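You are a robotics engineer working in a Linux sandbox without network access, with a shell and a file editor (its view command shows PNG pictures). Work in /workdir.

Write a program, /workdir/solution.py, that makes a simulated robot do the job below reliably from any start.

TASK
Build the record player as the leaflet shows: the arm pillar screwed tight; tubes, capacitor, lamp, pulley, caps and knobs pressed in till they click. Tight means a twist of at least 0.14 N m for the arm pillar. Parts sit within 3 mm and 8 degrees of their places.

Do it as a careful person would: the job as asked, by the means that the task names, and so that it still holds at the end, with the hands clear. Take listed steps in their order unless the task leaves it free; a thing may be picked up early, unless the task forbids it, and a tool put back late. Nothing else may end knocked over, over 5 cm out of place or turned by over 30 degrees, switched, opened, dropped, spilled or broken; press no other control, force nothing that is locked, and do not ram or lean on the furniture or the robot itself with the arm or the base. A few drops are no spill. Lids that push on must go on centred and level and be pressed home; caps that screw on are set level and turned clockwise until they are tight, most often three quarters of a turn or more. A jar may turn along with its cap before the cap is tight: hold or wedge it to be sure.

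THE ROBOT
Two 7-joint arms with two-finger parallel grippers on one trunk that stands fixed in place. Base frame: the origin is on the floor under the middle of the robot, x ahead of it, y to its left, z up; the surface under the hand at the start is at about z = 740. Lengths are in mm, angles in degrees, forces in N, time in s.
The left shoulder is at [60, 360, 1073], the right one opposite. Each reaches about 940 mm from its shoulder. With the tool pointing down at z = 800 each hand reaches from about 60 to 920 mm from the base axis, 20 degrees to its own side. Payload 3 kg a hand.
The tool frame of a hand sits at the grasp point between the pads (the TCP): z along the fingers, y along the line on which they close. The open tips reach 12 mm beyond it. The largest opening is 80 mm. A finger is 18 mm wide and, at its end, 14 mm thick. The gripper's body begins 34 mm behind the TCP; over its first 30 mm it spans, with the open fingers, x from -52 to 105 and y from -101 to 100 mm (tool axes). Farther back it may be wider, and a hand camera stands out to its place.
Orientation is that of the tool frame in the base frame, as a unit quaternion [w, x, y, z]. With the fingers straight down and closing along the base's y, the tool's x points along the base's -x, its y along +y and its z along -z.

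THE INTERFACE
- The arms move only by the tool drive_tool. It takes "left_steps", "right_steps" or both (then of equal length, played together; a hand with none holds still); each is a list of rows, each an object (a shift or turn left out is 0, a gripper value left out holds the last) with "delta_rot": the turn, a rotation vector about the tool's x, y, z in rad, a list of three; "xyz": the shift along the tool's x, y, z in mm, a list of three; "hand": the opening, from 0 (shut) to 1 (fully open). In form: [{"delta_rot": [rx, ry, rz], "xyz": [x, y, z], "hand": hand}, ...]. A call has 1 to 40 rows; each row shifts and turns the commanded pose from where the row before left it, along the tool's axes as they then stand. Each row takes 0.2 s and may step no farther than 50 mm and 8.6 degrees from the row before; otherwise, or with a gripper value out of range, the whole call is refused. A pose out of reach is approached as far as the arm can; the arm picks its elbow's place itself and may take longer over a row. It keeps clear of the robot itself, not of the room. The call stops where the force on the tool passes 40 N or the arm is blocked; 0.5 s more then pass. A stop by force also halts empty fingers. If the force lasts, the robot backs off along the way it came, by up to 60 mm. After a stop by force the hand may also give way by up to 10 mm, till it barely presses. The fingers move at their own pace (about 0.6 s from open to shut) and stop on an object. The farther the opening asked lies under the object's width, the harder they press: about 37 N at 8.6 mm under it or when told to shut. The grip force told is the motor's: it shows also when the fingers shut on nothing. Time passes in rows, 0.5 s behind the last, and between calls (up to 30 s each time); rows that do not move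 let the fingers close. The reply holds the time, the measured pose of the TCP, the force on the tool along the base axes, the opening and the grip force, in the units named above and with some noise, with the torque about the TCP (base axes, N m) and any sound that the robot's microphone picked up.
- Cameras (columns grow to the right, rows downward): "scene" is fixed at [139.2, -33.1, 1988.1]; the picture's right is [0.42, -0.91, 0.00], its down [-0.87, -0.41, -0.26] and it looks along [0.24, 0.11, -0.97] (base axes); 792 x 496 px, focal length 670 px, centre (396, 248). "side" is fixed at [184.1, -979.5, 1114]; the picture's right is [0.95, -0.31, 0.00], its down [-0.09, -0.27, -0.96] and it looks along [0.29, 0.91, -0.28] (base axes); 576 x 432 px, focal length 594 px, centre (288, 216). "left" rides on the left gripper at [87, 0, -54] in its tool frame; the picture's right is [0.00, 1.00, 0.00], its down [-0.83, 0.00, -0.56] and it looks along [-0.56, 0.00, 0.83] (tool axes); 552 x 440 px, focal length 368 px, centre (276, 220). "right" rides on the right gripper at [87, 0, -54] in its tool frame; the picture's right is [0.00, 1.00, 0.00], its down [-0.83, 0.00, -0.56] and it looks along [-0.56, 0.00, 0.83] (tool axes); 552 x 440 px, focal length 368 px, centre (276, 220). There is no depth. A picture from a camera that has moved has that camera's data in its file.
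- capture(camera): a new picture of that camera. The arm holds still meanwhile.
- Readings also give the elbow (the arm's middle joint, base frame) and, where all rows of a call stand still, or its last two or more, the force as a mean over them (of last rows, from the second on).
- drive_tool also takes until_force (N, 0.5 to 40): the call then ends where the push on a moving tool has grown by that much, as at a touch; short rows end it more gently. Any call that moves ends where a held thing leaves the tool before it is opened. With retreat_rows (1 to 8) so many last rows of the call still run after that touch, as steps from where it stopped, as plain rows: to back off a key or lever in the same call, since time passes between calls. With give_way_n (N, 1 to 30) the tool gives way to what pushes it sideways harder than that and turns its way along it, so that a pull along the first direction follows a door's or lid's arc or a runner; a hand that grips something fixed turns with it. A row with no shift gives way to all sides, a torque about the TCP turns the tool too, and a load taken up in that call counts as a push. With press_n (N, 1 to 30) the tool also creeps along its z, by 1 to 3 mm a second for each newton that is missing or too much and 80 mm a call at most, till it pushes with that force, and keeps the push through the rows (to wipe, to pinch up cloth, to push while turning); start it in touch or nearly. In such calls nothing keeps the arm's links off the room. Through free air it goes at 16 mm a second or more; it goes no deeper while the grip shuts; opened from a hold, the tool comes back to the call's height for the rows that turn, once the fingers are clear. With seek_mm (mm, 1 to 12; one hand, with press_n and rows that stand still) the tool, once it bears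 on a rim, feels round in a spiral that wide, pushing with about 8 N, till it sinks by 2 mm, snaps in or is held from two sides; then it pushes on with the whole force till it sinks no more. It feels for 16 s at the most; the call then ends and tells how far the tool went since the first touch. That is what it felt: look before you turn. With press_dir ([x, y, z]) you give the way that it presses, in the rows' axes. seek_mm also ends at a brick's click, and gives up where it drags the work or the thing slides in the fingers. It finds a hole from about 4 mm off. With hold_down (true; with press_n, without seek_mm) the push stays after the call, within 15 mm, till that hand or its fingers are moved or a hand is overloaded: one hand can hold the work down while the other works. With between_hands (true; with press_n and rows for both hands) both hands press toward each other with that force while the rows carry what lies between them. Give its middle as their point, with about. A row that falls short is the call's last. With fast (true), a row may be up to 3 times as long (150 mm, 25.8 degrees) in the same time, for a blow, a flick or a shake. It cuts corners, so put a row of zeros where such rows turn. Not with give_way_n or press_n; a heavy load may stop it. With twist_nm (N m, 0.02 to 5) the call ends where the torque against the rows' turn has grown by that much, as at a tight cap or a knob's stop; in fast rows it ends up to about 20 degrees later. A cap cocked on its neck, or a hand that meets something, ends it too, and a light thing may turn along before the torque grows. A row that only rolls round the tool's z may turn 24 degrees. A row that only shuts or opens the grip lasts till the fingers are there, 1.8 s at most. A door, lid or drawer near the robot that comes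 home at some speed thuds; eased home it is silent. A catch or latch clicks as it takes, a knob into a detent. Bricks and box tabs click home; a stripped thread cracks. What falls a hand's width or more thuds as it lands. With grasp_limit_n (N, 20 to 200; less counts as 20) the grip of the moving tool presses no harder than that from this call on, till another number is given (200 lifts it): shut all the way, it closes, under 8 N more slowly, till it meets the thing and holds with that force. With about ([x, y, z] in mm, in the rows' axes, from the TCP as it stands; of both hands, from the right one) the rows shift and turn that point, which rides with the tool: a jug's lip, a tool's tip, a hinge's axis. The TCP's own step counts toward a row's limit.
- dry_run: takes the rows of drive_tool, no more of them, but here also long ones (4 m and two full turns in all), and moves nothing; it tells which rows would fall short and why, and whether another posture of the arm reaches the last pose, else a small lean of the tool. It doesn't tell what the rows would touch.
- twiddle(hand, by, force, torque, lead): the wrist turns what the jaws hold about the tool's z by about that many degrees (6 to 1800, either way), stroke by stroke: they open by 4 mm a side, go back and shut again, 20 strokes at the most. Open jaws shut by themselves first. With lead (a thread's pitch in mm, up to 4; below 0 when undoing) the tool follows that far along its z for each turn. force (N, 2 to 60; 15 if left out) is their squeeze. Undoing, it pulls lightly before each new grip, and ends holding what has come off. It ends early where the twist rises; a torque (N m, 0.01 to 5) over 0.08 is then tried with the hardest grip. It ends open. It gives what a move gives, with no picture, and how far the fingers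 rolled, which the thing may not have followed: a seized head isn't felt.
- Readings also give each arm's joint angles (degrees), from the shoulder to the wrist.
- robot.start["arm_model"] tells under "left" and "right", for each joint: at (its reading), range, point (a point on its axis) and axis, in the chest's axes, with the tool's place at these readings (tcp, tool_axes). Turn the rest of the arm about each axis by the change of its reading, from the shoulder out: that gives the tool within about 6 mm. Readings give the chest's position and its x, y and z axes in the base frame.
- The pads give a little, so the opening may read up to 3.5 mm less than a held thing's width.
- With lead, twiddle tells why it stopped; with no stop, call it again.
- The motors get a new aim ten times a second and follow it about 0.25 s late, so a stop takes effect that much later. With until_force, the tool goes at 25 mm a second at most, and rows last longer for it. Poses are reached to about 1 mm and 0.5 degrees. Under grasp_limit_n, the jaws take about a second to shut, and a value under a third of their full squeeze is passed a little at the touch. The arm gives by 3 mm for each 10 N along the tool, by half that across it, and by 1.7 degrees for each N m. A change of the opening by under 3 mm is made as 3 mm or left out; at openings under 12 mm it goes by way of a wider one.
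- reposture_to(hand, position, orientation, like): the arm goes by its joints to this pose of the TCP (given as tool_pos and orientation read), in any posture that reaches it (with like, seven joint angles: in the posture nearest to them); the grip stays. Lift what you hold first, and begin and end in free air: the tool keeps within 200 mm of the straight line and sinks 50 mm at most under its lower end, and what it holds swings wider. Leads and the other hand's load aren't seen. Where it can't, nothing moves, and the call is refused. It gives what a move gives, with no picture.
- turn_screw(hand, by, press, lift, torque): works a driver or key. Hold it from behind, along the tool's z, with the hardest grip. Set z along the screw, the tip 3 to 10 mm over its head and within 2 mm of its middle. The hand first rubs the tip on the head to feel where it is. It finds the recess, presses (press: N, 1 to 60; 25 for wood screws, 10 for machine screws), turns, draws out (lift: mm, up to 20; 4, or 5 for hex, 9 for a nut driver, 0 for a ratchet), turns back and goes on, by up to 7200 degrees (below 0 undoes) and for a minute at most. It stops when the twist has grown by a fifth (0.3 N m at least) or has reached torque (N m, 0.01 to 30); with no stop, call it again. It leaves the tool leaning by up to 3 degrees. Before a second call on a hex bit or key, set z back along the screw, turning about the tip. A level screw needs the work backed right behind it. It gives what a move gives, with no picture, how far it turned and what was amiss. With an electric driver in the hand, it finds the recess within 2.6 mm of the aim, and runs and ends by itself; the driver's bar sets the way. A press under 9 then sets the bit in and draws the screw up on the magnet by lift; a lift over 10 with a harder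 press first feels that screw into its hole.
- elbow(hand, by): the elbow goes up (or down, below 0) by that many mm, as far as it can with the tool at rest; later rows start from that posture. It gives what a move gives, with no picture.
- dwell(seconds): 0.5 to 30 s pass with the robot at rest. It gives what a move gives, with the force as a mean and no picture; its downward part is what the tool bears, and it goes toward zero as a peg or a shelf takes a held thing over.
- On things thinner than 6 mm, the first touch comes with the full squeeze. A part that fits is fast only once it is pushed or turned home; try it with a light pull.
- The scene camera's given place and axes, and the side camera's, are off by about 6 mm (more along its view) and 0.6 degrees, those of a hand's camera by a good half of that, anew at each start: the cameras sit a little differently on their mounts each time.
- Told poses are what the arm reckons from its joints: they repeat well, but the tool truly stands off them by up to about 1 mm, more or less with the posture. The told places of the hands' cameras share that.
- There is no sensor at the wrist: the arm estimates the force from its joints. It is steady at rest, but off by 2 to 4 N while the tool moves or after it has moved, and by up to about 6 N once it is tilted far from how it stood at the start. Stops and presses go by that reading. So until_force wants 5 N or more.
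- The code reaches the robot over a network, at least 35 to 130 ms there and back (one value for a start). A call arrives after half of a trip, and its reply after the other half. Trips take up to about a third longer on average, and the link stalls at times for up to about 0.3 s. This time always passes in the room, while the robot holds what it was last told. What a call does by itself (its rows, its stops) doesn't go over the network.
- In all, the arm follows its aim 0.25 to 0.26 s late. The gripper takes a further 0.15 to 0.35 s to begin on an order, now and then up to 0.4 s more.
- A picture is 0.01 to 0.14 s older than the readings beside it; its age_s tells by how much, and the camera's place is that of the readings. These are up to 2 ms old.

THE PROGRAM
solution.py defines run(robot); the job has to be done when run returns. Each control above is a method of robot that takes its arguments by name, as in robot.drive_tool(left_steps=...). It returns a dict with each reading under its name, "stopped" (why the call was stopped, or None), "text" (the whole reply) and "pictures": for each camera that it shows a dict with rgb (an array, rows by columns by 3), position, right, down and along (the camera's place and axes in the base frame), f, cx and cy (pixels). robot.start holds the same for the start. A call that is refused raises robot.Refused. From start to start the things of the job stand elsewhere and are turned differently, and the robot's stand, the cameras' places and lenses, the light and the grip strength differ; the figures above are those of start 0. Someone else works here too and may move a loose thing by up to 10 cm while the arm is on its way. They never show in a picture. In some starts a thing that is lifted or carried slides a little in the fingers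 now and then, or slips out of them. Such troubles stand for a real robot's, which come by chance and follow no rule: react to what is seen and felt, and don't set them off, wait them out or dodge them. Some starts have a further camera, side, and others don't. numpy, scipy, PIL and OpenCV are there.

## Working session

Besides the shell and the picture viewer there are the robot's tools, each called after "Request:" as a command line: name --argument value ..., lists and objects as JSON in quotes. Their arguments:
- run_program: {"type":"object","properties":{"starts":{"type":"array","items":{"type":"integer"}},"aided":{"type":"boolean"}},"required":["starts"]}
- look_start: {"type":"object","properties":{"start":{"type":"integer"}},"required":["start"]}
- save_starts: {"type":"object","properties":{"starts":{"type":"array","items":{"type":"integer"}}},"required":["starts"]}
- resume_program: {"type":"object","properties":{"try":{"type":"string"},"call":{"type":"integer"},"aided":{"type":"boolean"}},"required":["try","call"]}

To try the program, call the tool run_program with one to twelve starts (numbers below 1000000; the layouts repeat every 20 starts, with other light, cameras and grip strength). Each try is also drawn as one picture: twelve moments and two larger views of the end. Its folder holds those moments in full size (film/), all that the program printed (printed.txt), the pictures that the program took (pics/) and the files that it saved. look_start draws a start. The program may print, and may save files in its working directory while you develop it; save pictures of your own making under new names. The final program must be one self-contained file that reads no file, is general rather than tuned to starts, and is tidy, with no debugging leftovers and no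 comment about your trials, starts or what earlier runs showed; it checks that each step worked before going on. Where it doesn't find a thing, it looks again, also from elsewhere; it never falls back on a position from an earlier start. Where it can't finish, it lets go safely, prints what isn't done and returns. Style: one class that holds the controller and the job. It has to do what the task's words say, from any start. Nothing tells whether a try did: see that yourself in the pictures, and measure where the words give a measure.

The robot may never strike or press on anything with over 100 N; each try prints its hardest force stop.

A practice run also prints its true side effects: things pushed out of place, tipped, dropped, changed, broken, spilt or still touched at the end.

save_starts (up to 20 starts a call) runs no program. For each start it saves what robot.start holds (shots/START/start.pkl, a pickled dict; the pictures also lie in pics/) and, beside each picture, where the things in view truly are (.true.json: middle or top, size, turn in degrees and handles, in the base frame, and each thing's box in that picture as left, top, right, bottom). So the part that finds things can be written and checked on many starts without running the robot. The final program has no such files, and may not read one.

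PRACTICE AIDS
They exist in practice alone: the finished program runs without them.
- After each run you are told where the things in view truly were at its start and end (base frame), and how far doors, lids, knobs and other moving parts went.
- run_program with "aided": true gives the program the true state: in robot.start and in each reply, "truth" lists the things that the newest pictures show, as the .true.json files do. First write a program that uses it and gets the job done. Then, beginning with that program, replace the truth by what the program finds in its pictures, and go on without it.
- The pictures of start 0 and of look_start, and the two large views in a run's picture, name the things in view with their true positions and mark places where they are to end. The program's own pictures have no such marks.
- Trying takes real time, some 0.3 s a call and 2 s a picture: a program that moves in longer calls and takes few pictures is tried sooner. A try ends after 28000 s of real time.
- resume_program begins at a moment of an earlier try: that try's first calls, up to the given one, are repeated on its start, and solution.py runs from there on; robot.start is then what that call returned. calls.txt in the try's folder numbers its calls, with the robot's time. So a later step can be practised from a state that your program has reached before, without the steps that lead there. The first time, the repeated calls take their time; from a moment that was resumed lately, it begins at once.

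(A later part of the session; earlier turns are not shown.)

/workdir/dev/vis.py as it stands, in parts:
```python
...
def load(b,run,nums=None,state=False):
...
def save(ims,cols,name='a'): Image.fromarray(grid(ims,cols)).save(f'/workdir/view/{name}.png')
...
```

```bash
cd /workdir && cat src/50_plan.py src/60_handle.py src/70_job.py
```

```text
    # ------------------------------------------------------------------ choosing grasps

    @cache
    def holds(self, name):
        """The ways to hold a kind of part firmly, in groups of one orientation: the tool's poses in its frame."""
        model, groups = KINDS[name], []
        body = Record(shape=HAND, p=np.zeros(3), R=np.eye(3))
        surface = self.skin(model.shape[:3] if name == "platter" else model.shape, 3.0)
        for grip in model.grips:
            fingers = Record(shape=mirrored(grip.width, FINGERTIP + STEM), p=np.zeros(3), R=np.eye(3))
            line = grip.at + np.outer(np.arange(grip.z0 + 0.25, grip.z1, 0.5), UP)
            heights = np.arange(grip.z0, grip.z1 + 9, 1.0 if grip.z1 - grip.z0 < 22 else 2.5)
            shifts = np.stack(np.meshgrid([0.0, -2.5, 2.5, -5.0, 5.0, -7.0, 7.0], 0.0, heights), -1).reshape(-1, 3)
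            places = grip.at + shifts @ turn("z", grip.yaw).T
            near = surface[np.linalg.norm(surface[:, :2] - grip.at[:2], axis=1) < 45]
            for pitch in range(-90, 91, 5) if name != "platter" else range(-10, 21, 5):
                R = turn("z", grip.yaw) @ turn("y", pitch) @ TOOL_DOWN
                local = (line - places[:, None]) @ R
                touch = (np.abs(local[..., 0]) < 8) & (local[..., 2] > -6) & (local[..., 2] < 11)
                length = touch.sum(1) / 2
                middle = (local * touch[..., None]).sum(1) / np.maximum(touch.sum(1), 1)[:, None]
                cost = grip.cost + 5 * np.exp(-(length - 4) / 2.5) + ((middle - [0, 0, 3]) ** 2).sum(1) / 40
                cost += np.abs(shifts[:, 0]) / 10 + places[:, 2] / 60 + abs(pitch - 4) / 30
                good = np.flatnonzero(length >= 4)
                own = (near - places[good, None]) @ R
                good = good[(self.distance(own, [body], 5.0).min(1) > 4) & (self.distance(own, [fingers], 1.0).min(1) > -0.7)]
                if len(good):
                    groups.append(Record(R=R, p=places[good], cost=cost[good], width=grip.width, firm=grip.cost < SHAKY))
        return sorted(groups, key=lambda group: group.cost.min())

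    def rough_holds(self, part):
        """Holds askew or by the ends, which do for shifting a round part that lies on its side."""
        surface, groups = self.skin(part.shape, 2.0), []
        length, across = np.ptp(surface[:, 2]), np.ptp(surface[:, 0])
        for skew in range(15, 360, 15):
            R = turn("x", skew) @ turn("y", -90) @ TOOL_DOWN
            if length > 1.6 * across and 30 < min(skew % 180, -skew % 180) < 90:
                continue
            middle = np.mean(self.bounds(part.shape), 0)
            local = (surface - middle) @ R
            between = local[np.abs(local[:, 0]) < 11, 1]
            places = middle + R[:, 1] * (between.min() + between.max()) / 2 - np.outer(np.arange(0.0, 8.0), R[:, 2])
            cost = SHAKY + 3 * abs(math.sin(math.radians(2 * skew))) + np.arange(8) / 4
            if np.ptp(between) + 2 * GAP <= 80:
                groups.append(Record(R=R, p=places, cost=cost, width=np.ptp(between), firm=False))
        return groups

    @staticmethod
    def ways(part):
        """The orientations that come to the same for a resting part; on a free spot any heading will do."""
        symmetry, anyhow = KINDS[part.name].symmetry, getattr(part, "anyhow", False)
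        headings = turn("z", np.arange(0, 360, 10.0)[:, None])
        if not symmetry and abs(part.R[2, 2]) > 0.9:
            return part.R @ headings
        if symmetry:
            ways = part.R @ turn("z", np.arange(0, 360, 360 / symmetry)[:, None])
        else:
            level = unit(np.cross(UP, part.R[:, 2]))
            rolls = np.add.outer([0, 180], [0] if anyhow else [0, -6, 6, -12, 12, -18, 18]).reshape(-1, 1)
            ways = np.column_stack([np.cross(level, part.R[:, 2]), level, part.R[:, 2]]) @ turn("z", rolls)
        return (headings[::2, None] @ ways).reshape(-1, 3, 3) if anyhow else ways

    def relief(self, middle, things, half=260):
        """The height of everything round a point, a cell to the mm, widened by each of the margins."""
        eye = Record(p=np.r_[middle[:2], 1e5], R=np.diag([1.0, -1.0, -1.0]), f=1e5 - self.table, centre=np.full(2, half))
        pixels = np.stack(np.meshgrid(*[np.arange(2 * half + 1.0)] * 2), -1).reshape(-1, 2)
        depth = self.cast(eye, pixels, things)[0]
        heights = (eye.p[2] + depth * self.rays(eye, pixels)[:, 2]).reshape(2 * half + 1, -1).astype(np.float32)
        widened = {margin: cv2.dilate(heights, cv2.getStructuringElement(cv2.MORPH_ELLIPSE, (2 * margin + 1,) * 2))
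                   for margin in (1, 2, 4, 7, 12)}
        return Record(middle=middle, half=half, heights=widened, top=heights.max())

    @staticmethod
    def headroom(relief, margin, points):
        """How far the lowest of each set of points stays above the widened relief."""
        column = np.clip(points[..., 0] - relief.middle[0] + relief.half + 0.5, 0, 2 * relief.half).astype(int)
        row = np.clip(relief.middle[1] - points[..., 1] + relief.half + 0.5, 0, 2 * relief.half).astype(int)
        return (points[..., 2] - relief.heights[margin][row, column]).min(-1)

    @cache
    def finger_skin(self, opening):
        return self.skin(mirrored(opening, FINGERTIP + STEM), 4.5)

    def crowding(self, relief, p, R, opening):
        """What it costs to bring the hand straight down to each of these places (inf where it would touch)."""
        cost = np.zeros(len(p))
        groups = [(self.hand_skin[::17], [(2, 2.0, np.inf)]),
                  (self.finger_skin(opening), [(1, 0.7, np.inf), (2, 1.2, 0.7), (4, 0.7, 0.7), (7, 0.7, 0.4)]),
                  (self.hand_skin, [(2, 2.0, np.inf), (4, 4.0, 1.5), (7, 7.0, 0.8), (12, 12.0, 0.4)])]
        for points, levels in groups:
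            points = points @ R.T
            points = points[points[:, 2] < relief.top + 12 - p[:, 2].min()]
            left = np.flatnonzero(np.isfinite(cost))
            if len(points) and len(left):
                placed = (p[left, None] + points).astype(np.float32)
                for margin, room, price in levels:
                    cost[left[self.headroom(relief, margin, placed) < room]] += price
        return cost

    def stations(self, part, relief, hold, unseen):
        """For each way round of a resting part and each place of a hold: the cost of having the hand there."""
        costs = []
        for R in self.ways(part):
            p, tool = part.p + hold.p @ R.T, R @ hold.R
            cost = np.full(len(p), np.inf)
            if tool[2, 2] < -0.1 and abs(tool[2, 1]) < 0.35:
                cost = self.crowding(relief, p, tool, hold.width + 2 * GAP) + 10 * abs(tool[2, 1])
                eye = p + tool @ self.arms[0].camera.p + NEAR * UP
                sight = eye[:, None] + np.linspace(0, 0.85, 25)[:, None] * (p - eye)[:, None]
                cost += unseen * (self.headroom(relief, 2, sight) < 5)
            costs.append(cost)
        return np.array(costs)

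    def plan(self, part, goal, others, worst=np.inf, rough=False):
        """The cheapest way for one hand to take a part and set it in the goal's pose, or None."""
        ends = [(part, self.relief(part.p, others), 2.0), (goal, self.relief(goal.p, others), 0.0)]
        holds, best = [hold for hold in self.holds(part.name) if hold.firm or rough], None
        if rough and not KINDS[part.name].symmetry and max(abs(part.R[2, 2]), abs(goal.R[2, 2])) < 0.9:
            holds += self.rough_holds(part)
        for hold in map(copy, holds):
            costs = []
            for thing, relief, unseen in ends:
                hopeful = hold.cost + sum(cost.min(0) for cost in costs) < worst
                hold.p, hold.cost, costs = hold.p[hopeful], hold.cost[hopeful], [cost[:, hopeful] for cost in costs]
                if hopeful.any():
                    costs.append(self.stations(thing, relief, hold, unseen))
            if len(hold.p) and (hold.cost + costs[0].min(0) + costs[1].min(0)).min() < worst:
                for arm in self.arms:
                    found = self.best_postures(arm, hold, [part, goal], costs, others)
                    if found and found.cost < worst:
                        best, worst = found, found.cost
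        if best:
            best.gaps = [self.widest_gap(best, end[0].p, way, end[1]) for end, way in zip(ends, best.ways)]
        return best

    def best_postures(self, arm, hold, things, costs, others):
        """Adds the arm's part to the costs of a hold's stations, and picks the cheapest pair of them."""
        place, chosen = np.argmin(hold.cost + costs[0].min(0) + costs[1].min(0)), []
        for thing, cost in zip(things, costs):
            ways = self.ways(thing)
            free = np.flatnonzero(np.isfinite(cost).any(1))
            p, R = thing.p + ways[free] @ hold.p[place], ways[free] @ hold.R
            q, strain = self.postures(arm, p, R)
            above, reached = self.inverse(arm, p + HOVER * UP, R, q, 10)
            gaps = np.minimum(self.arm_gaps(arm, q, others), self.arm_gaps(arm, above, others))
            strain += self.strain(arm, above) / 2 + np.where(reached & (gaps > 8), 2 * np.exp(-np.abs(gaps) / 15), np.inf)
            total = cost[free] + strain[:, None]
            chosen.append((total.min(0), ways[free][total.argmin(0)], above[total.argmin(0)]))
        total = hold.cost + chosen[0][0] + chosen[1][0]
        place = total.argmin()
        if not np.isfinite(total[place]):
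            return None
        return Record(arm=arm, cost=total[place], p=hold.p[place], R=hold.R, width=hold.width, firm=hold.firm, goal=things[1],
                      ways=[end[1][place] for end in chosen], hovers=[end[2][place] for end in chosen])

    def widest_gap(self, plan, place, way, relief):
        """The most room beside each pad that brings the fingers no nearer to anything than is safe."""
        gaps = [min(gap, (80 - plan.width) / 2) for gap in (8.0, 6.0, 4.5, GAP)]
        costs = [self.crowding(relief, (place + way @ plan.p)[None], way @ plan.R, plan.width + 2 * gap)[0] for gap in gaps]
        return next(gap for gap, cost in zip(gaps, costs) if cost <= costs[-1] + 0.5)

    def free_spots(self, part, others):
        """Open places on the table beside the chassis, the handiest first."""
        grid = np.stack(np.meshgrid(np.arange(-140, 121, 20), np.r_[-520:-279:20, 280:521:20], -DECK_HEIGHT), -1).reshape(-1, 3)
        spots = self.deck.p + grid @ self.deck.R.T
        room = self.distance(spots + 10 * UP, others, 150.0) - np.ptp(self.bounds(part.shape), axis=0).max() / 2
        merit = np.minimum(room, 100) - np.linalg.norm(spots - part.p, axis=1) / 20 - np.linalg.norm(grid - [-30, 0, 0], axis=1) / 30
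        chosen = []
        for spot in spots[room > 25][np.argsort(-merit[room > 25])]:
            if len(chosen) < 4 and all(np.linalg.norm(spot - other) > 100 for other in chosen):
                chosen.append(spot)
        return chosen

    def plan_move(self, part, seat):
        """A plan to the seat if there is a good one, else to a spot on the table from which there will be."""
        others = self.things(but=part)
        seat = copy(seat)
        seat.p = seat.p + seat.step.short * UP
        best = self.plan(part, seat, others)
        worst = best.cost - RELAY if best else np.inf
        R, height = self.usual_pose(part.name)
        for spot in self.free_spots(part, others) if worst > 4 else ():
            rest = Record(name=part.name, shape=part.shape, p=np.r_[spot[:2], height], R=R, anyhow=True, step=None)
            second = self.plan(rest, seat, others, worst)
            if second:
                rest.R, rest.anyhow = second.ways[0], False
                first = self.plan(part, rest, others, worst - second.cost + SHAKY, rough=True)
                if first:
                    first.then = second  #D
                    return first
        return best

    def seat(self, step):
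        """The pose in which a step's part is to end."""
        base = next(thing for thing in [self.deck] + self.built if thing.name == step.on)
        return Record(name=step.name, shape=KINDS[step.name].shape, p=base.p + base.R @ step.place,
                      R=base.R @ turn("z", step.yaw), base=base, step=step)

    # ------------------------------------------------------------------ handling parts

    def recheck(self, arm, part):
        """Looks at a part from the hand that is about to take it, and sets its pose right."""
        self.pause(arm, 2)
        view = self.look(arm)
        self.balance(view, self.things())
        seen = self.polish([view], part, self.things(but=part))
        self.log('recheck', part.name, seen.sure, seen.p - part.p, np.degrees(rotvec(seen.R @ part.R.T))[2])  #D
        if seen.sure < SURE / 2:
            self.loose = [other for other in self.loose if other is not part]
            raise Trouble(f"the {part.name} isn't where it was")
        moved = np.linalg.norm(seen.p - part.p) > 6 or np.trace(seen.R.T @ part.R) < 2.97
        part.p, part.R = seen.p, seen.R
        if moved:
            raise Trouble(f"the {part.name} lies differently from what was planned for")
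        return part

    def pick(self, part, plan):
        arm, part.R = plan.arm, plan.ways[0]
        self.travel(arm, plan.hovers[0])
        self.set_opening(arm, plan.width + 2 * plan.gaps[0], grasp_limit_n=200)
        for _ in range(2):
            self.recheck(arm, part)
            p, R = part.p + part.R @ plan.p, part.R @ plan.R
            self.approach(arm, p + NEAR * UP, R)
        self.aim(arm, p + NEAR * UP, R)
        short = self.lower(arm, p, R)
        if short > 1.5:
            raise Trouble(f"the fingers met something beside the {part.name}")
        self.pause(arm, 2)
        self.log('at grasp', short, (arm.p - p) @ R)  #D
        load = Record(name=part.name, shape=part.shape, p=(part.p - arm.p) @ arm.R, R=plan.R.T)
        load.p[1] = (-plan.p @ plan.R)[1]
        reply = self.drive(arm, [{"hand": 0.0}])
        self.log('grip', arm.width, plan.width, reply[arm.side + '_grasp_force'], arm.force)  #D
        if arm.width < plan.width - 5 if plan.firm else arm.width < 2:
            raise Trouble(f"the fingers missed the {part.name}")
        arm.load, load.width = load, arm.width
        self.loose = [other for other in self.loose if other is not part]
        self.rise(arm, HOVER)

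    @staticmethod
    def carried(arm):
        """The load in the base frame."""
        return Record(name=arm.load.name, shape=arm.load.shape, p=arm.p + arm.R @ arm.load.p, R=arm.R @ arm.load.R)

    @staticmethod
    def carrying(arm, goal, height):
        """The tool's pose that has the load at a height above the goal."""
        R = goal.R @ arm.load.R.T
        return goal.p + height * UP - R @ arm.load.p, R

    def see_load(self, arm, view):
        """Measures how the part lies between the pads."""
        part = self.carried(arm)
        share = self.fit([view], part, self.things(), (2, 0.3, 1, 0.3, 3, 0.3), (10, 6, 4, 3, 2, 1.5), arm.R, arm.p)
        p, R = (part.p - arm.p) @ arm.R, arm.R.T @ part.R
        self.log('load', share, p - arm.load.p, np.degrees(rotvec(R @ arm.load.R.T)), arm.width)  #D
        arm.load.p, arm.load.R = p, R

    def see_seat(self, arm, view, seat):
        """Measures where the seat lies for this hand in this posture."""
        base = copy(seat.base)
        others = self.things(but=seat.base) + ([self.carried(arm)] if arm.load else [])
        share = self.fit([view], base, others, (1, 1, 0.2, 0, 0, 0), (6, 4, 3, 2, 1.5))
        self.log('seat', share, base.p - seat.base.p)  #D
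        if share > 0.4:
            seat.p = seat.p + base.p - seat.base.p

    def press(self, arm, force, calm, rows=10, **more):
        """Pushes straight down, yielding to what pushes the tool sideways more than it did in free air."""
        aside = (arm.force - calm) * [1, 1, 0]
        shift = unit(aside) * np.clip(0.15 * (np.linalg.norm(aside) - 3), 0, 1.5)
        steps = [{"xyz": (shift @ arm.R).tolist()}] + [{"xyz": [0, 0, 0]}] * (rows - 1)
        reply = self.drive(arm, steps, press_n=force, press_dir=(-arm.R[2]).tolist(), **more)
        self.note(arm, f'press {force}', reply)  #D

    def bear_down(self, arm, floor, clicks, calm, most=30):
        """Pushes ever harder till the part clicks, or the tool is down at the floor, or it sinks no more."""
        force = 12
        for _ in range(14):
            before = arm.p[2]
            self.press(arm, force, calm)
            sunk = before - arm.p[2]
            if self.clicked() or arm.p[2] < floor - 3 * clicks + 0.8 or force >= most and sunk < 0.3:
                break
            if sunk < 5:
                force = min(force + 6, most)

    def clicked(self):
        return "snap" in self.heard

    def insert(self, plan, seat):
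        arm, step, seat.R = plan.arm, seat.step, plan.ways[1]
        self.travel(arm, plan.hovers[1])
        self.pause(arm, 2)
        self.see_load(arm, self.look(arm))
        self.approach(arm, *self.carrying(arm, seat, step.lead + 10))
        self.pause(arm, 2)
        view = self.look(arm)
        self.see_load(arm, view)
        self.see_seat(arm, view, seat)
        self.aim(arm, *self.carrying(arm, seat, step.lead + 4))
        calm, self.heard = arm.force, ""
        self.focus = seat  #D
        for floor, stride in ((step.lead - 6, GENTLE), (5, CAUTIOUS), (-3, GENTLE)):
            floor = max(floor, step.short or -3)
            if self.carried(arm).p[2] - seat.p[2] > floor + 0.5:
                reply = self.glide(arm, *self.carrying(arm, seat, floor), stride, until_force=8)
                self.note(arm, f'down {floor:.1f} {bool(reply["stopped"])}', reply)  #D
                if reply["stopped"]:
                    break
        if self.carried(arm).p[2] - seat.p[2] > step.lead - 2.5 and not step.short:
            self.press(arm, 12, arm.force, 1, seek_mm=3)
        if not step.short:
            self.bear_down(arm, self.carrying(arm, seat, 0)[0][2], step.clicks, calm, 12 if step.name == "arm pillar" else 30)
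        self.look(arm)  #D
        self.release(arm, plan.gaps[1])
        self.pause(arm, 2)  #D
        self.look(arm)  #D

    def release(self, arm, gap):
        self.set_opening(arm, arm.load.width + 2 * gap + 1)
        arm.load = None
        self.rise(arm, HOVER)

    def put_down(self, plan):
        """Lays the load on a free spot of the table."""
        arm, rest = plan.arm, plan.goal
        rest.R = plan.ways[1]
        self.travel(arm, plan.hovers[1])
        self.approach(arm, *self.carrying(arm, rest, 12))
        self.lower(arm, *self.carrying(arm, rest, -0.5), 6)
        self.loose.append(self.carried(arm))
        self.loose[-1].p[2] = rest.p[2]
        self.release(arm, plan.gaps[1])

    def push_home(self, seat):
        """Presses on a part's top with the shut fingertips."""
        top = seat.p + self.bounds(seat.shape)[1][2] * UP + FINGERTIP[0][2][1] * UP
        arm, q = self.top_down(top, 0.0, self.things())
        self.travel(arm, q)
        self.set_opening(arm, 0)
        R = arm.R
        self.approach(arm, top + (seat.step.short + 6) * UP, R)
        self.aim(arm, top + (seat.step.short + 6) * UP, R)
        calm, self.heard = arm.force, ""
        self.focus = Record(p=top)  #D
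        short = self.lower(arm, top - 2 * UP, R)
        self.log('top', short, arm.p - top)  #D
        self.bear_down(arm, top[2], seat.step.clicks, calm)
        self.rise(arm, HOVER)

    def top_down(self, p, opening, others):
        """The arm and the posture above a point from which the upright hand best comes down on it."""
        relief, R = self.relief(p, others), turn("z", np.arange(0, 360, 10.0)[:, None]) @ TOOL_DOWN
        crowding = np.concatenate([self.crowding(relief, p[None], way, opening) for way in R])
        found = []
        for arm in self.arms:
            q, cost = self.postures(arm, np.tile(p, (len(R), 1)), R)
            above, reached = self.inverse(arm, np.tile(p + HOVER * UP, (len(R), 1)), R, q, 10)
            cost += crowding + self.strain(arm, above) + np.where(reached & (self.arm_gaps(arm, q, others) > 8), 0, np.inf)
            found.append((cost.min(), arm, above[cost.argmin()]))
        cost, arm, q = min(found, key=lambda item: item[0])
        if not np.isfinite(cost):
            raise Trouble("the hand can't come down there")
        return arm, q

    def tighten(self, seat):
        """Turns the pillar down on its stud."""
        p = seat.p + 34 * UP
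        arm, q = self.top_down(p, 38.0, self.things())
        self.travel(arm, q)
        self.set_opening(arm, 38)
        R = arm.R
        self.approach(arm, p + 45 * UP, R)
        self.pause(arm, 2)
        self.look(arm)  #D
        self.aim(arm, p + 45 * UP, R)
        self.lower(arm, p, R)
        for _ in range(2):
            reply = self.command("twiddle", hand=arm.side, by=900, force=30, torque=0.25, lead=1.25)
            self.focus = Record(p=p); self.note(arm, 'twiddle', reply)  #D
        self.rise(arm, HOVER)

    # ------------------------------------------------------------------ the job

    def install(self, step):
        for _ in range(4):
            seat = self.seat(step)
            parts = [part for part in self.loose if part.name == step.name]
            part = parts[0]
            plan = self.plan_move(part, seat)
            if not plan:
                raise Trouble(f"there is no way to take the {step.name}")
            self.log('PLAN', step.name, plan.arm.side, plan.cost, 'pitch', np.degrees(np.arctan2(plan.R[2, 0], -plan.R[2, 2])), plan.p, plan.width, plan.gaps, 'seat' if plan.goal.step else 'relay')  #D
            self.pick(part, plan)
            if plan.goal.step:
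                self.insert(plan, seat)
                if step.short:
                    self.push_home(seat)
                if step.name == "arm pillar":
                    self.tighten(seat)
                self.built.append(self.seat(step))
                return
            self.put_down(plan)
```

```bash
cd /workdir && for f in build.py hooks.py fast.py e5.py e7.py e9.py vis.py findtest.py plantest.py slides.py inhand.py; do echo "#### $f"; cat dev/$f; done; ls runs; df -h . | tail -1
```

```text
#### build.py
"""build.py [final | EXPERIMENT.py]: writes solution.py"""
import sys,glob,re
def source(mode=None):
    fs=sorted(glob.glob('/workdir/src/*.py'))
    body=''.join(open(f).read() for f in fs if not f.endswith('99_run.py'))
    tail=''.join(open(f).read() for f in fs if f.endswith('99_run.py'))
    if mode=='final':
        return ''.join(l for l in (body+tail).splitlines(True) if not l.rstrip().endswith('#D'))
    return body+open('/workdir/dev/hooks.py').read()+(tail if not mode else '\n\n'+open(mode).read())
if __name__=='__main__':
    s=source(sys.argv[1] if len(sys.argv)>1 else None); compile(s,'solution.py','exec'); open('/workdir/solution.py','w').write(s); print(len(s.splitlines()),'lines')
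#### hooks.py

    def keep(self, arm, reply, tag=''):
        import pickle, inspect
        self.n_shots = getattr(self, 'n_shots', 0) + 1
        names = [f.function for f in inspect.stack()[2:6]]
        tag = tag or '_'.join([n for n in names if n not in ('look_from', 'look', '<listcomp>')][:2])
        pack = lambda t: t and dict(name=t.name, p=t.p.copy(), R=t.R.copy())
        d = dict(reply['pictures'][arm.side], cam=arm.side, width=arm.width, camera=dict(vars(arm.camera)), tool=(arm.p, arm.R), q=arm.q, table=self.table,
                 load=pack(arm.load), things=[pack(t) for t in self.things()], built=len(self.built), tag=tag, truth=reply.get('truth'))
        pickle.dump(d, open(f'shot_{self.n_shots:03d}_{tag}.pkl', 'wb'))
        if self.n_shots == 1:
            pickle.dump({k: v for k, v in self.robot.start.items()}, open('start.pkl', 'wb'))

    def log(self, *a):
        import time
        np.set_printoptions(precision=1, suppress=True, linewidth=200)
        with open('log.txt', 'a') as f:
            print(f'[{getattr(self, "n_shots", 0)}]', *[round(float(x), 2) if isinstance(x, (float, np.floating)) else x for x in a], file=f)

    def note(self, arm, tag, reply):
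        lines = [l for l in reply['text'].splitlines() if not l.startswith(('left_', 'right_', 'time', 'chest', 'stops so')) and 'stopped in row' not in l and 'changed by' not in l and 'joints allow' not in l]
        at = (self.carried(arm).p if arm.load else arm.p) - self.focus.p
        self.log('   ', tag, at, 'F', arm.force, 'w', arm.width, *lines)
#### fast.py
"""fast.py BODY.py STARTS...: writes solution.py that restores the survey's results instead of surveying"""
from plantest import *
import base64,zlib
D={}
for s in sys.argv[2:]:
    b=world(s); pack=lambda t:(t.name,t.p.tolist(),t.R.tolist())
    D[tuple(np.round(b.robot.start['left_tool_pos'],-0)[:2].tolist())]=([(a.camera.p.tolist(),a.camera.R.tolist()) for a in b.arms],[pack(t) for t in b.things()])
open('/tmp/exp.py','w').write('KNOWN=%r\n'%D+'''
def restore(robot):
    b=RecordPlayerBuilder(robot)
    cams,T=KNOWN[min(KNOWN,key=lambda k:np.linalg.norm(np.array(k)-robot.start['left_tool_pos'][:2]))]
    for a,(p,R) in zip(b.arms,cams): a.camera=Record(p=np.array(p),R=np.array(R))
    T=[Record(name=n,p=np.array(p),R=np.array(R),shape=DECK if n=='chassis' else LEAFLET if n=='leaflet' else KINDS[n].shape) for n,p,R in T]
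    b.deck,b.leaflet,b.loose=T[0],T[1],T[2:]; b.table=b.deck.p[2]-DECK_HEIGHT
    b.park()
    return b
'''+open(sys.argv[1]).read())
os.system('python /workdir/dev/build.py /tmp/exp.py')
#### e5.py
def run(robot):
    import time,pickle
    t=time.time()
    b=RecordPlayerBuilder(robot)
    b.park()
    views=b.survey()
    b.deck=b.find_deck(views); b.leaflet=b.find_leaflet(views)
    b.calibrate()
    for v in views: b.mount(v)
    b.leaflet=b.find_leaflet(views)
    n=b.n_shots
    views=b.scan()
    b.log('deck',b.deck.p,np.degrees(rotvec(b.deck.R))[2],n,len(views),round(time.time()-t))
    b.park()
    pickle.dump(robot.capture(camera='scene').get('truth'),open('truth.pkl','wb'))
#### e7.py
def run(robot):
    import traceback,time
    b=restore(robot)
    for st in STEPS:
        try:
            t=time.process_time(); b.install(st); b.log('cpu',time.process_time()-t)
        except (Trouble,IndexError) as e:
            b.log('TROUBLE',st.name,e); print('TROUBLE',st.name,e)
            for arm in b.arms:
                if arm.p[2]<900: b.rise(arm,60)
            if any(a.load for a in b.arms) or st.name in('tone arm',): break
    if not any(a.load for a in b.arms):
        for yaw in (0,90,-90): b.look_at(b.deck.p+[0,0,20],300,yaw,34)
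        b.park()
#### e9.py

def run(robot):
    b=restore(robot); arm=b.arms[1]; left=b.arms[0]
    b.travel(arm,np.array([0.19722220547535926, 0.7923794804054256, -0.003490658503988659, 1.4416419621473162, 0.08028514559173916, 1.218239817892042, 0.19198621771937624])); b.set_opening(arm,76); b.pause(arm,2)
    b.focus=Record(p=np.zeros(3))
    r=b.glide(arm,arm.p-60*UP,None,1.0,until_force=8); b.log(r['text'])
    b.look(arm)
    for c in robot.start['pictures']: robot.capture(camera=c)
    # watch from the left arm
    R=turn('z',-75)@turn('y',-30)@TOOL_DOWN
    p=np.array([700.,130.,960.]); q=b.postures(left,p[None],R[None])[0][0]
    b.log(b.path_gaps(left,q[None],arm.q))
    b.reposture(left,b.raised(left,q,1100)); b.reposture(left,q); b.look(left)
    b.rise(arm,60)
#### vis.py
import sys,glob,pickle,time,os
os.environ['OMP_NUM_THREADS']='1'; os.environ['OPENBLAS_NUM_THREADS']='1'
sys.path.insert(0,'/workdir/dev')
from PIL import Image
from show import grid
import build
_s=build.source(); exec(compile(_s,'/workdir/dev/_all.py','exec')); open('/workdir/dev/_all.py','w').write(_s) if os.environ.get('ALL','1')=='1' else 0
np.set_printoptions(precision=2,suppress=True,linewidth=170)
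TN={'output transformer':'transformer','platter bearing':'bearing','motor pulley':'pulley','amplifier tube':'tube','pilot lamp':'lamp'}
def shape_of(n): return DECK if n=='chassis' else LEAFLET if n=='leaflet' else KINDS[n].shape
def unpack(t): return t and Record(name=t['name'],p=t['p'].copy(),R=t['R'].copy(),shape=shape_of(t['name']))
def builder(run):
    f=run+'/start.pkl' if os.path.exists(run+'/start.pkl') else run
    return RecordPlayerBuilder(Record(start=pickle.load(open(f,'rb')),Refused=KeyError))
def load(b,run,nums=None,state=False):
    out=[]
    for f in sorted(glob.glob(run+'/shot_*.pkl')):
        n=int(os.path.basename(f).split('_')[1])
        if nums is not None and n not in nums: continue
        d=pickle.load(open(f,'rb')); arm=b.arms[d['cam']=='right']; arm.width=d['width']; arm.p,arm.R=d['tool']; arm.q=d['q']
        if state:
            arm.camera=Record(**d['camera']); b.table=d['table']; T=[unpack(t) for t in d['things']]
            b.deck=([t for t in T if t.name=='chassis']+[None])[0]; b.leaflet=([t for t in T if t.name=='leaflet']+[None])[0]
            b.loose=[t for t in T if t.name in KINDS]; arm.load=unpack(d['load'])
        w=b.view_of(arm,d); w.tag=d['tag']; w.n=n; w.d=d; out.append(w)
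    return out
def draw(b,w,things,others=[],s=2,crop=None,gamma=1):
    im=cv2.resize((255*(w.rgb/255)**gamma).astype('u1'),None,fx=s,fy=s,interpolation=cv2.INTER_CUBIC)
    allp=[]
    for t in things:
        e=b.edges(w,t,[o for o in things+others+[w.fingers] if o is not t])
        if not len(e.pixels): continue
        off,st=b.match(w,e,2); allp.append(e.pixels)
        for p,o,k in zip(e.pixels,off,st):
            cv2.circle(im,tuple(np.round(((p+.5)*s-.5)*16).astype(int)),14,(0,255,0) if abs(o)<1 and k>.08 else (255,0,0),-1,cv2.LINE_AA,4)
    if crop and allp:
        c=(np.vstack(allp).min(0)+np.vstack(allp).max(0))/2*s
        im=cv2.getRectSubPix(im,(crop,crop),(float(round(c[0])),float(round(c[1]))))
    return im
def save(ims,cols,name='a'): Image.fromarray(grid(ims,cols)).save(f'/workdir/view/{name}.png')
def adjust(b,x,prior,model,n_views,reaches=(4,3,2,2,1.5),verbose=True):
    """model(x,k)->(view,thing,others); x refined by edge matches"""
    x=np.array(x,float); x0=x.copy(); prior=np.array(prior,float)
    for reach in reaches:
        Js,rs,ws=[],[],[]
        for k in range(n_views):
            w,t,o=model(x,k); e=b.edges(w,t,o)
            if not len(e.pixels): continue
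            off,st=b.match(w,e,reach)
            eye=(w.p-t.p)@t.R; lo,hi=b.bounds(t.shape); step=3*np.linalg.norm(eye-(lo+hi)/2)/w.f
            n0=len(b.outline(t.shape,eye,step)[0])
            J=np.zeros((len(off),len(x)))
            for i in np.flatnonzero(prior>0):
                for h in(1e-4,-1e-4):
                    y=x.copy(); y[i]+=h; w2,t2,_=model(y,k)
                    if t2.shape is t.shape and (t2.p==t.p).all() and (t2.R==t.R).all() and (w2.p==w.p).all() and (w2.R==w.R).all(): break
                    L=b.outline(t2.shape,(w2.p-t2.p)@t2.R,step)[0]
                    if len(L)==n0:
                        J[:,i]=((b.project(w2,L[e.index]@t2.R.T+t2.p)-e.pixels)*e.normals).sum(1)/h; break
            Js.append(J*prior); rs.append(off); ws.append(np.clip((st-.05)/.25,0,1))
        J=np.vstack(Js); r=np.concatenate(rs); tr=np.concatenate(ws); d=np.zeros(len(x)); tot=np.where(prior>0,(x-x0)/np.maximum(prior,1e-9),0)
        for width in reach*np.array([1,.6,.4,.3,.3]):
            wt=tr/(1+((r-J@d)/width)**2)**2
            H=J.T@(J*wt[:,None])+np.eye(len(x)); d=np.linalg.solve(H,J.T@(wt*r)-tot)
        x+=d*prior
        res=r-J@d
    if verbose: print('n',len(r),'rms',np.sqrt((wt*res**2).sum()/wt.sum()),'inl',np.mean((np.abs(res)<1)&(tr>0)))
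    return x,np.sqrt(np.diag(np.linalg.inv(H)))*prior

def prepared(r):
    """builder with deck, calibration and leaflet from an e5-type run, and its scan views"""
    b=builder(r); W=load(b,r,range(19,35),True); c=r+'/cal.pkl'
    if not os.path.exists(c):
        b.log=lambda *a: None
        pickle.dump(b.find_leaflet(W+load(b,r,range(1,19))),open(c,'wb')); del b.log
    b.leaflet=pickle.load(open(c,'rb'))
    return b,W
#### findtest.py
from vis import *
for s in sys.argv[1:]:
    t0=time.time(); r=(glob.glob(f'runs/009_start{s}')+glob.glob(f'runs/010_start{s}'))[0]; b,W=prepared(r); T=pickle.load(open('dev/truths.pkl','rb'))[int(s)%20].values()
    for w in W: b.balance(w,b.things())
    known=b.things(); C=[]
    for n in KINDS: C+=b.candidates(W,n,[b.usual_pose(n)],known)
    C.sort(key=lambda p:-p.sure); want={n:2 if n in('tube','control knob') else 1 for n in KINDS}; out=[]; nxt={}
    for p in C:
        if b.overlap(p,b.things()): continue
        if want[p.name]:
            b.loose.append(p); want[p.name]-=1
            tr=[t for t in T if TN.get(t['name'],t['name'])==p.name]
            lo,hi=b.bounds(p.shape); ctr=p.p+p.R@((lo+hi)/2)
            p.e=min([np.linalg.norm(ctr[:2]-t['centre'][:2]) for t in tr] or [-1])
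        else: nxt.setdefault(p.name,p)
    for p in b.loose:
        n=nxt.get(p.name); rival=max([q.sure for q in C if q.name!=p.name and b.overlap(q,[p])]+[0]); flip=max([q.sure for q in C if q.name==p.name and b.overlap(q,[p]) and np.trace(q.R.T@p.R)<0 and (KINDS[p.name].lies or p.name=='tone arm')]+[0])
        if p.sure<.5 or (p.e>2 and 'knob' not in p.name) or (n and n.sure>p.sure-.2) or rival>p.sure-.15 or flip>p.sure-.15:
            out.append('%s %.2f(%s e%.0f next %.2f rival %.2f flip %.2f)'%(p.name,p.sure,np.array(p.terms),p.e,n.sure if n else 0,rival,flip))
    print(s,round(time.time()-t0),'s',[n for n in want if want[n]],'\n   '+'\n   '.join(out),flush=True)
    pickle.dump(b.loose,open(r+'/loose.pkl','wb'))
    save([draw(b,w,b.things(),s=1) for w in W],4,f'f{s}')
#### plantest.py
from vis import *
P=pickle.load(open('dev/truths.pkl','rb'))
def world(s):
    r=glob.glob(f'runs/0[01][90]_start{s}')[0]; b,W=prepared(r); b.loose=pickle.load(open(r+'/loose.pkl','rb'))
    for p in b.loose: p.shape=KINDS[p.name].shape
    return b
if __name__=='__main__':
  for s in sys.argv[1:]:
    b=world(s); out=[]; t0=time.time()
    for st in STEPS:
        part=[p for p in b.loose if p.name==st.name][0]; seat=b.seat(st); t=time.time(); pl=b.plan_move(part,seat)
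        say=lambda pl:'%s %.0f c%.1f h%.0f e%.0f w%.0f g%s'%(pl.arm.side[0],np.degrees(np.arctan2(pl.R[2,0],-pl.R[2,2])),pl.cost,pl.p[2],pl.p[0],pl.width,'/'.join('%g'%round(g) for g in pl.gaps))
        if not pl: out.append(st.name+' NONE')
        elif not pl.goal.step: out.append('%s RELAY %s then %s (%.0fs)'%(st.name,say(pl),say(pl.then),time.time()-t))
        elif pl.cost>5.5 or len(sys.argv)==2: out.append('%s %s (%.0fs)'%(st.name,say(pl),time.time()-t))
        b.loose=[p for p in b.loose if p is not part]; b.built.append(seat)
    print(s,round(time.time()-t0),'s:','; '.join(out),flush=True)
#### slides.py
"""slides.py RUN...: true in-hand pose of loads against the program's belief"""
from vis import *
SIZE={}
for r in sys.argv[1:]:
    print(r)
    for f in sorted(glob.glob(r+'/shot_*.pkl')):
        d=pickle.load(open(f,'rb'))
        if not d['load'] or not d['truth']: continue
        L=d['load']; p,R=d['tool']; c=p+R@L['p']; Rl=R@L['R']
        T=[t for t in d['truth'] if TN.get(t['name'],t['name'])==L['name']]
        if not T: continue
        t=min(T,key=lambda t:np.linalg.norm(np.array(t['centre'])-c))
        h=max(t['size']) if KINDS[L['name']].lies else t['size'][2]
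        lo,hi=RecordPlayerBuilder.bounds(KINDS[L['name']].shape)
        mid=c+Rl@((lo+hi)/2)
        print(os.path.basename(f)[5:8],L['name'],'err',np.round((np.array(t['centre'])-mid)@R,1),'tilt',t['tilt'],'believed',round(np.degrees(np.arccos(min(1,Rl[2,2]))),1),t['size'],'w',d['width'])
#### inhand.py
from vis import *
def firsts(r):
    """first in-hand shots (grasp geometry only)"""
    out=[];last=None
    for f in sorted(glob.glob(r+'/shot_*.pkl')):
        d=pickle.load(open(f,'rb'))
        if d['load'] and not last: out.append((d['load']['name'],int(os.path.basename(f).split('_')[1])))
        last=d['load']
    return out
if __name__=='__main__':
    names=sys.argv[1].split(','); ims=[]
    for name in names:
      k=0
      for r in sys.argv[2:]:
        b=builder(r)
        for nm,n in firsts(r):
            if nm==name and k<2:
                k+=1
                w=load(b,r,[n],True)[0]; part=b.carried(w.arm)
                c=b.project(w,part.p+part.R@np.mean(b.bounds(part.shape),0))
                for things in ([],[part]):
                    im=draw(b,w,things,b.things(),s=3,gamma=.8)
                    ims.append(cv2.getRectSubPix(im,(470,470),(float(round(c[0]*3)),float(round(min(c[1]*3,1320-235))))))
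    save(ims,4)
002_start0
003_start0
004_start0
005_start0
006_start0
006_start1
006_start2
006_start3
006_start4
006_start5
006_start6
006_start7
006_start8
006_start9
007_start0
008_start0
008_start1
008_start10
008_start2
008_start3
008_start4
008_start5
008_start6
008_start7
008_start8
008_start9
009_start0
009_start1
009_start2
009_start3
009_start4
009_start5
009_start6
009_start7
009_start8
009_start9
010_start10
010_start11
010_start12
010_start13
010_start14
010_start15
010_start16
010_start17
010_start18
010_start19
011_start2
012_start2
013_start7
014_start10
014_start7
014_start8
015_start10
016_start10
017_start10
018_start15
018_start16
018_start7
018_start8
019_start8
/dev/vda        252G  4.1G   78G   5% /
```

View /workdir/start0/pics/000_scene.png

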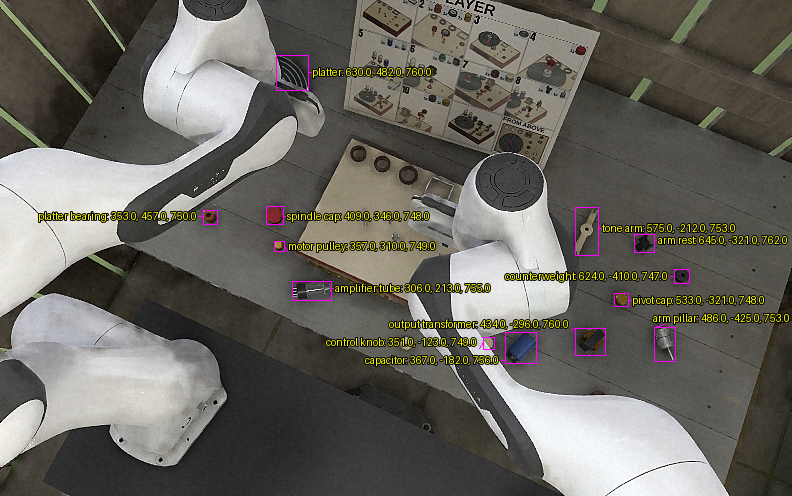

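```bash
cd /workdir && ls runs/019_start8 runs/019_start8/pics; cat runs/019_start8/log.txt; cat runs/018_start8/log.txt | tail -60 | cut -c1-250
```

```text
runs/019_start8:
calls.txt
film
film.png
log.txt
pics
printed.txt
shot_001_run_<module>.pkl
shot_002_run_<module>.pkl
solution.py
start.pkl

runs/019_start8/pics:
000_left.json
000_left.png
000_right.json
000_right.png
000_scene.json
000_scene.png
000_side.json
000_side.png
011_right.json
011_right.png
012_scene.json
012_scene.png
013_right.json
013_right.png
014_left.json
014_left.png
015_side.json
015_side.png
018_left.json
018_left.png
[0] time: 20.3
left_tool_pos: [340.0, 470.3, 1119.9]
left_orientation: [-0.088, 0.002, 0.996, 0.0]
left_contact_force: [0.2, -0.3, 0.9]
left_wrist_torque: [0.15, -0.03, -0.09]
left_grip_width: 80.0
left_grasp_force: 0.1
left_joint angles: [-19.6, -40.7, 0.2, 146.9, -3.2, 83.3, -19.0]
left_elbow: [-75.0, 310.9, 1366.0]
right_tool_pos: [702.7, -220.3, 810.1]
right_orientation: [-0.158, 0.018, 0.987, 0.006]
right_contact_force: [0.3, 2.0, 2.1]
right_wrist_torque: [-0.17, 0.07, 0.11]
right_grip_width: 76.0
right_grasp_force: 0.2
right_joint angles: [10.6, 48.5, 0.7, 82.2, 4.3, 67.1, 10.9]
right_elbow: [345.9, -305.9, 1221.1]
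right joints allow a turn about the tool's z of: [120.0, -240.0]
chest position: [0.0, 0.0, 1073.0]
chest axes: [[1.0, 0.0, 0.0], [0.0, 1.0, 0.0], [0.0, 0.0, 1.0]]
stopped in row 38 (right hand): the force on the tool changed by as much as was asked; the commanded pose now lies on the row's line, as far along as the tool got
[1] [60.]
[56] recheck speed knob 0.72 [0.  0.3 0. ] 0.0
[56] at grasp 0.0 [ 0.1  0.2 -0.3]
[56] grip 25.7 26.8 44.9 [-0.2  0.1  1.9]
[57] load 0.71 [-3.  -0.2  0.8] [-0.  -6.2 -0. ] 25.7
[58] load 0.8 [-0.4  0.2  0.3] [-0.  -0.2 -0. ] 25.7
[58] seat 0.79 [ 0.1 -0.1  0.1]
[58]     down 8.5 True [-0.3 -0.2 11.6] F [-1.  -0.4  1.5] w 25.4 right joints allow a turn about the tool's z of: [170.0, -220.0]
[58]     press 12 [-0.3 -0.2 11.6] F [-5.6 -3.4 13.3] w 25.4 right joints allow a turn about the tool's z of: [170.0, -220.0]
[58]     press 18 [-0.1 -0.1 11.4] F [-6.5 -3.2 19.2] w 25.4 right joints allow a turn about the tool's z of: [170.0, -220.0]
[58]     press 24 [-0.   0.  11.3] F [-5.3 -3.4 24.6] w 25.4 right joints allow a turn about the tool's z of: [170.0, -220.0]
[58]     press 30 [ 0.2  0.1 11.3] F [-7.2 -4.7 29.2] w 25.4 right joints allow a turn about the tool's z of: [170.0, -220.0]
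[60] cpu 2.11
[60] PLAN control knob right 0.79 pitch 5.0 [ 0.  0. 14.] 23.0 [8.0, 8.0] seat
[61] recheck control knob 0.84 [-0.3 -0.1  0. ] 0.0
[62] recheck control knob 0.72 [-0.2 -0.1  0. ] 0.0
[62] at grasp 0.0 [ 0.4 -0.2 -0.9]
[62] grip 21.8 23.0 45.1 [0.7 0.7 0.6]
[63] load 0.58 [-1.8 -0.1  0.2] [ 0.  -5.2  0. ] 21.8
[64] load 0.68 [-0.4  0.   0.2] [-0.  -0.3 -0. ] 21.8
[64] seat 0.92 [ 0.  -0.2  0.2]
[64]     down 8.5 False [0.6 0.9 9. ] F [1.7 2.9 3.7] w 21.8 right joints allow a turn about the tool's z of: [170.0, -230.0]
[64]     down 5.0 False [0.8 0.9 5.7] F [2.4 5.1 3.1] w 21.8 right joints allow a turn about the tool's z of: [170.0, -230.0]
[64]     down -3.0 True [0.7 0.8 0.9] F [2.1 3.1 2.5] w 21.8 right joints allow a turn about the tool's z of: [170.0, -230.0]
[64]     press 12 [ 0.5  0.8 -0.1] F [ 3.3  3.2 11.2] w 21.8 right joints allow a turn about the tool's z of: [170.0, -230.0]
[64]     press 18 [ 0.5  0.8 -0.1] F [-0.5 -0.7 17. ] w 21.8 right joints allow a turn about the tool's z of: [170.0, -230.0]
[64]     press 24 [ 0.3  0.7 -1.3] F [-3.  -1.8 24.1] w 21.8 right joints allow a turn about the tool's z of: [170.0, -230.0] heard: snap
[66] cpu 3.75
[66] PLAN control knob right 2.02 pitch 25.0 [ 0.  0. 16.] 23.0 [8.0, 8.0] seat
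[67] recheck control knob 0.76 [ 0.3 -0.9  0. ] -0.0
[68] recheck control knob 0.72 [-0.5  0.   0. ] 0.0
[68] at grasp 0.0 [ 0.6  0.2 -0.2]
[68] grip 21.8 23.0 45.0 [-1.7  0.6  1.3]
[69] load 0.64 [-0.8  0.1 -0.7] [ 0.  -3.8  0. ] 21.8
[70] load 0.57 [-1.   0.   0.7] [ 0.  -0.5  0. ] 21.8
[70] seat 0.91 [-0.  -0.1  0.1]
[70]     down 8.5 False [0.8 0.6 9.2] F [0.8 1.7 3. ] w 21.8 right joints allow a turn about the tool's z of: [170.0, -230.0]
[70]     down 5.0 False [0.7 1.  5.5] F [0.9 4.8 2.9] w 21.8 right joints allow a turn about the tool's z of: [170.0, -230.0]
[70]     down -3.0 False [ 0.9  1.1 -0.6] F [3.6 5.1 6.1] w 21.8 right joints allow a turn about the tool's z of: [170.0, -230.0]
[70]     press 12 [ 0.9  1.2 -1.2] F [ 1.1  2.7 10.5] w 21.8 right joints allow a turn about the tool's z of: [170.0, -230.0]
[70]     press 18 [ 0.6  1.  -2.3] F [-2.6  1.5 16.6] w 21.8 right joints allow a turn about the tool's z of: [170.0, -230.0] heard: snap
[72] cpu 4.23
[72] PLAN arm pillar right 10.84 pitch 90.0 [-3.  0. 30.] 60.0 [8.0, 8.0] relay
[73] recheck arm pillar 0.65 [-0.6 -0.4  0. ] 0.17
[73] TROUBLE arm pillar the hand met something on its way down
[73] PLAN arm rest left 1.22 pitch -5.0 [ 0.   0.  24.5] 14 [8.0, 8.0] seat
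[74] recheck arm rest 0.82 [0.7 0.5 0. ] -0.81
[75] recheck arm rest 0.69 [-0.1 -0.3  0. ] 0.07
[75] at grasp 0.0 [-0.3  0.7 -0.5]
[75] grip 14.0 14 44.8 [ 0.4 -0.6  2.6]
[76] load 0.8 [-1.   0.1  0.1] [-0.1 -2.2  0. ] 14.0
[77] load 0.82 [ 0.7 -0.   0. ] [0.  0.9 0. ] 14.0
[77] seat 0.98 [-0.   0.2  0.1]
[77]     down 4.0 False [-0.2 -0.2  3.3] F [ 0.2 -0.4  0.6] w 14.0 left joints allow a turn about the tool's z of: [190.0, -190.0]
[77]     down -3.0 False [ 0.5  0.1 -0.4] F [-1.5  0.   4.7] w 14.0 left joints allow a turn about the tool's z of: [190.0, -190.0]
[77]     press 12 [ 0.7 -0.2 -0.5] F [-2.1  1.6 13.3] w 14.0 left joints allow a turn about the tool's z of: [190.0, -190.0]
[79] cpu 2.94
[79] PLAN tone arm right 7.33 pitch -5.0 [ 0. 40. 19.] 6 [8.0, 8.0] relay
[80] recheck tone arm 0.74 [-0.3  0.   0. ] 0.2
[81] recheck tone arm 0.0 [0. 0. 0.] 0.0
[81] TROUBLE tone arm the tone arm isn't where it was
```

```bash
cd /workdir && python - <<'E'
from PIL import Image
ims=[Image.open(f'runs/019_start8/pics/{n}.png').convert('RGB') for n in ('012_scene','015_side','018_left','013_right')]
W=Image.new('RGB',(1500,1000))
W.paste(ims[0],(0,0)); W.paste(ims[1],(800,0)); W.paste(ims[2],(0,520)); W.paste(ims[3],(800,520))
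W.save('view/a.png')
E
python - <<'E'
import pickle
T=pickle.load(open('/workdir/dev/truths.pkl','rb'))
for k,v in T[8].items(): print(k,v)
E
```

```text
('idler wheel', (np.float64(410.0), np.float64(283.0), np.float64(745.0))) {'name': 'idler wheel', 'centre': [410.0, 283.0, 745.0], 'size': [41.0, 41.0, 11.0], 'yaw': -57.0, 'tilt': 0, 'foot_top_z': [740.0, 751.0]}
('platter bearing', (np.float64(458.0), np.float64(514.0), np.float64(750.0))) {'name': 'platter bearing', 'centre': [458.0, 514.0, 750.0], 'size': [22.0, 22.0, 21.0], 'yaw': 75.0, 'tilt': 0, 'foot_top_z': [740.0, 761.0]}
('platter', (np.float64(677.0), np.float64(297.0), np.float64(760.0))) {'name': 'platter', 'centre': [677.0, 297.0, 760.0], 'size': [175.0, 175.0, 40.0], 'yaw': -86.0, 'tilt': 0, 'foot_top_z': [740.0, 780.0], 'box': [316, 0, 532, 199]}
('output transformer', (np.float64(676.0), np.float64(-425.0), np.float64(760.0))) {'name': 'output transformer', 'centre': [676.0, -425.0, 760.0], 'size': [40.0, 34.0, 40.0], 'yaw': -103.0, 'tilt': 0, 'foot_top_z': [740.0, 780.0]}
('arm rest', (np.float64(547.0), np.float64(-285.0), np.float64(762.0))) {'name': 'arm rest', 'centre': [547.0, -285.0, 762.0], 'size': [26.0, 14.0, 44.0], 'yaw': -67.0, 'tilt': 0, 'foot_top_z': [740.0, 784.0]}
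('tone arm', (np.float64(542.0), np.float64(-218.0), np.float64(753.0))) {'name': 'tone arm', 'centre': [542.0, -218.0, 753.0], 'size': [24.0, 218.0, 26.0], 'yaw': -98.0, 'tilt': 0, 'foot_top_z': [740.0, 766.0]}
('counterweight', (np.float64(535.0), np.float64(-336.0), np.float64(747.0))) {'name': 'counterweight', 'centre': [535.0, -336.0, 747.0], 'size': [24.0, 24.0, 15.0], 'yaw': -175.0, 'tilt': 0, 'foot_top_z': [740.0, 755.0]}
('motor pulley', (np.float64(431.0), np.float64(424.0), np.float64(749.0))) {'name': 'motor pulley', 'centre': [431.0, 424.0, 749.0], 'size': [16.0, 16.0, 18.0], 'yaw': 174.0, 'tilt': 0, 'foot_top_z': [740.0, 758.0]}
('spindle cap', (np.float64(487.0), np.float64(314.0), np.float64(748.0))) {'name': 'spindle cap', 'centre': [487.0, 314.0, 748.0], 'size': [32.0, 32.0, 16.0], 'yaw': -167.0, 'tilt': 0, 'foot_top_z': [740.0, 756.0]}
('amplifier tube', (np.float64(346.0), np.float64(408.0), np.float64(754.0))) {'name': 'amplifier tube', 'centre': [346.0, 408.0, 754.0], 'size': [31.0, 31.0, 73.0], 'yaw': -97.0, 'tilt': 95, 'foot_top_z': [732.0, 776.0]}
('amplifier tube', (np.float64(546.0), np.float64(320.0), np.float64(755.0))) {'name': 'amplifier tube', 'centre': [546.0, 320.0, 755.0], 'size': [31.0, 31.0, 73.0], 'yaw': -94.0, 'tilt': 94, 'foot_top_z': [737.0, 773.0]}
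('capacitor', (np.float64(839.0), np.float64(-424.0), np.float64(756.0))) {'name': 'capacitor', 'centre': [839.0, -424.0, 756.0], 'size': [32.0, 32.0, 57.0], 'yaw': 109.0, 'tilt': 90, 'foot_top_z': [740.0, 772.0]}
('pilot lamp', (np.float64(490.0), np.float64(-513.0), np.float64(749.0))) {'name': 'pilot lamp', 'centre': [490.0, -513.0, 749.0], 'size': [18.0, 18.0, 24.0], 'yaw': -67.0, 'tilt': 90, 'foot_top_z': [740.0, 758.0]}
('arm pillar', (np.float64(701.0), np.float64(-221.0), np.float64(753.0))) {'name': 'arm pillar', 'centre': [701.0, -221.0, 753.0], 'size': [27.0, 27.0, 60.0], 'yaw': -89.0, 'tilt': 90, 'foot_top_z': [740.0, 767.0]}
('pivot cap', (np.float64(498.0), np.float64(-445.0), np.float64(748.0))) {'name': 'pivot cap', 'centre': [498.0, -445.0, 748.0], 'size': [22.0, 22.0, 17.0], 'yaw': -174.0, 'tilt': 0, 'foot_top_z': [740.0, 757.0]}
('control knob', (np.float64(401.0), np.float64(44.0), np.float64(749.0))) {'name': 'control knob', 'centre': [401.0, 44.0, 749.0], 'size': [23.0, 23.0, 18.0], 'yaw': -20.0, 'tilt': 0, 'foot_top_z': [740.0, 758.0]}
```

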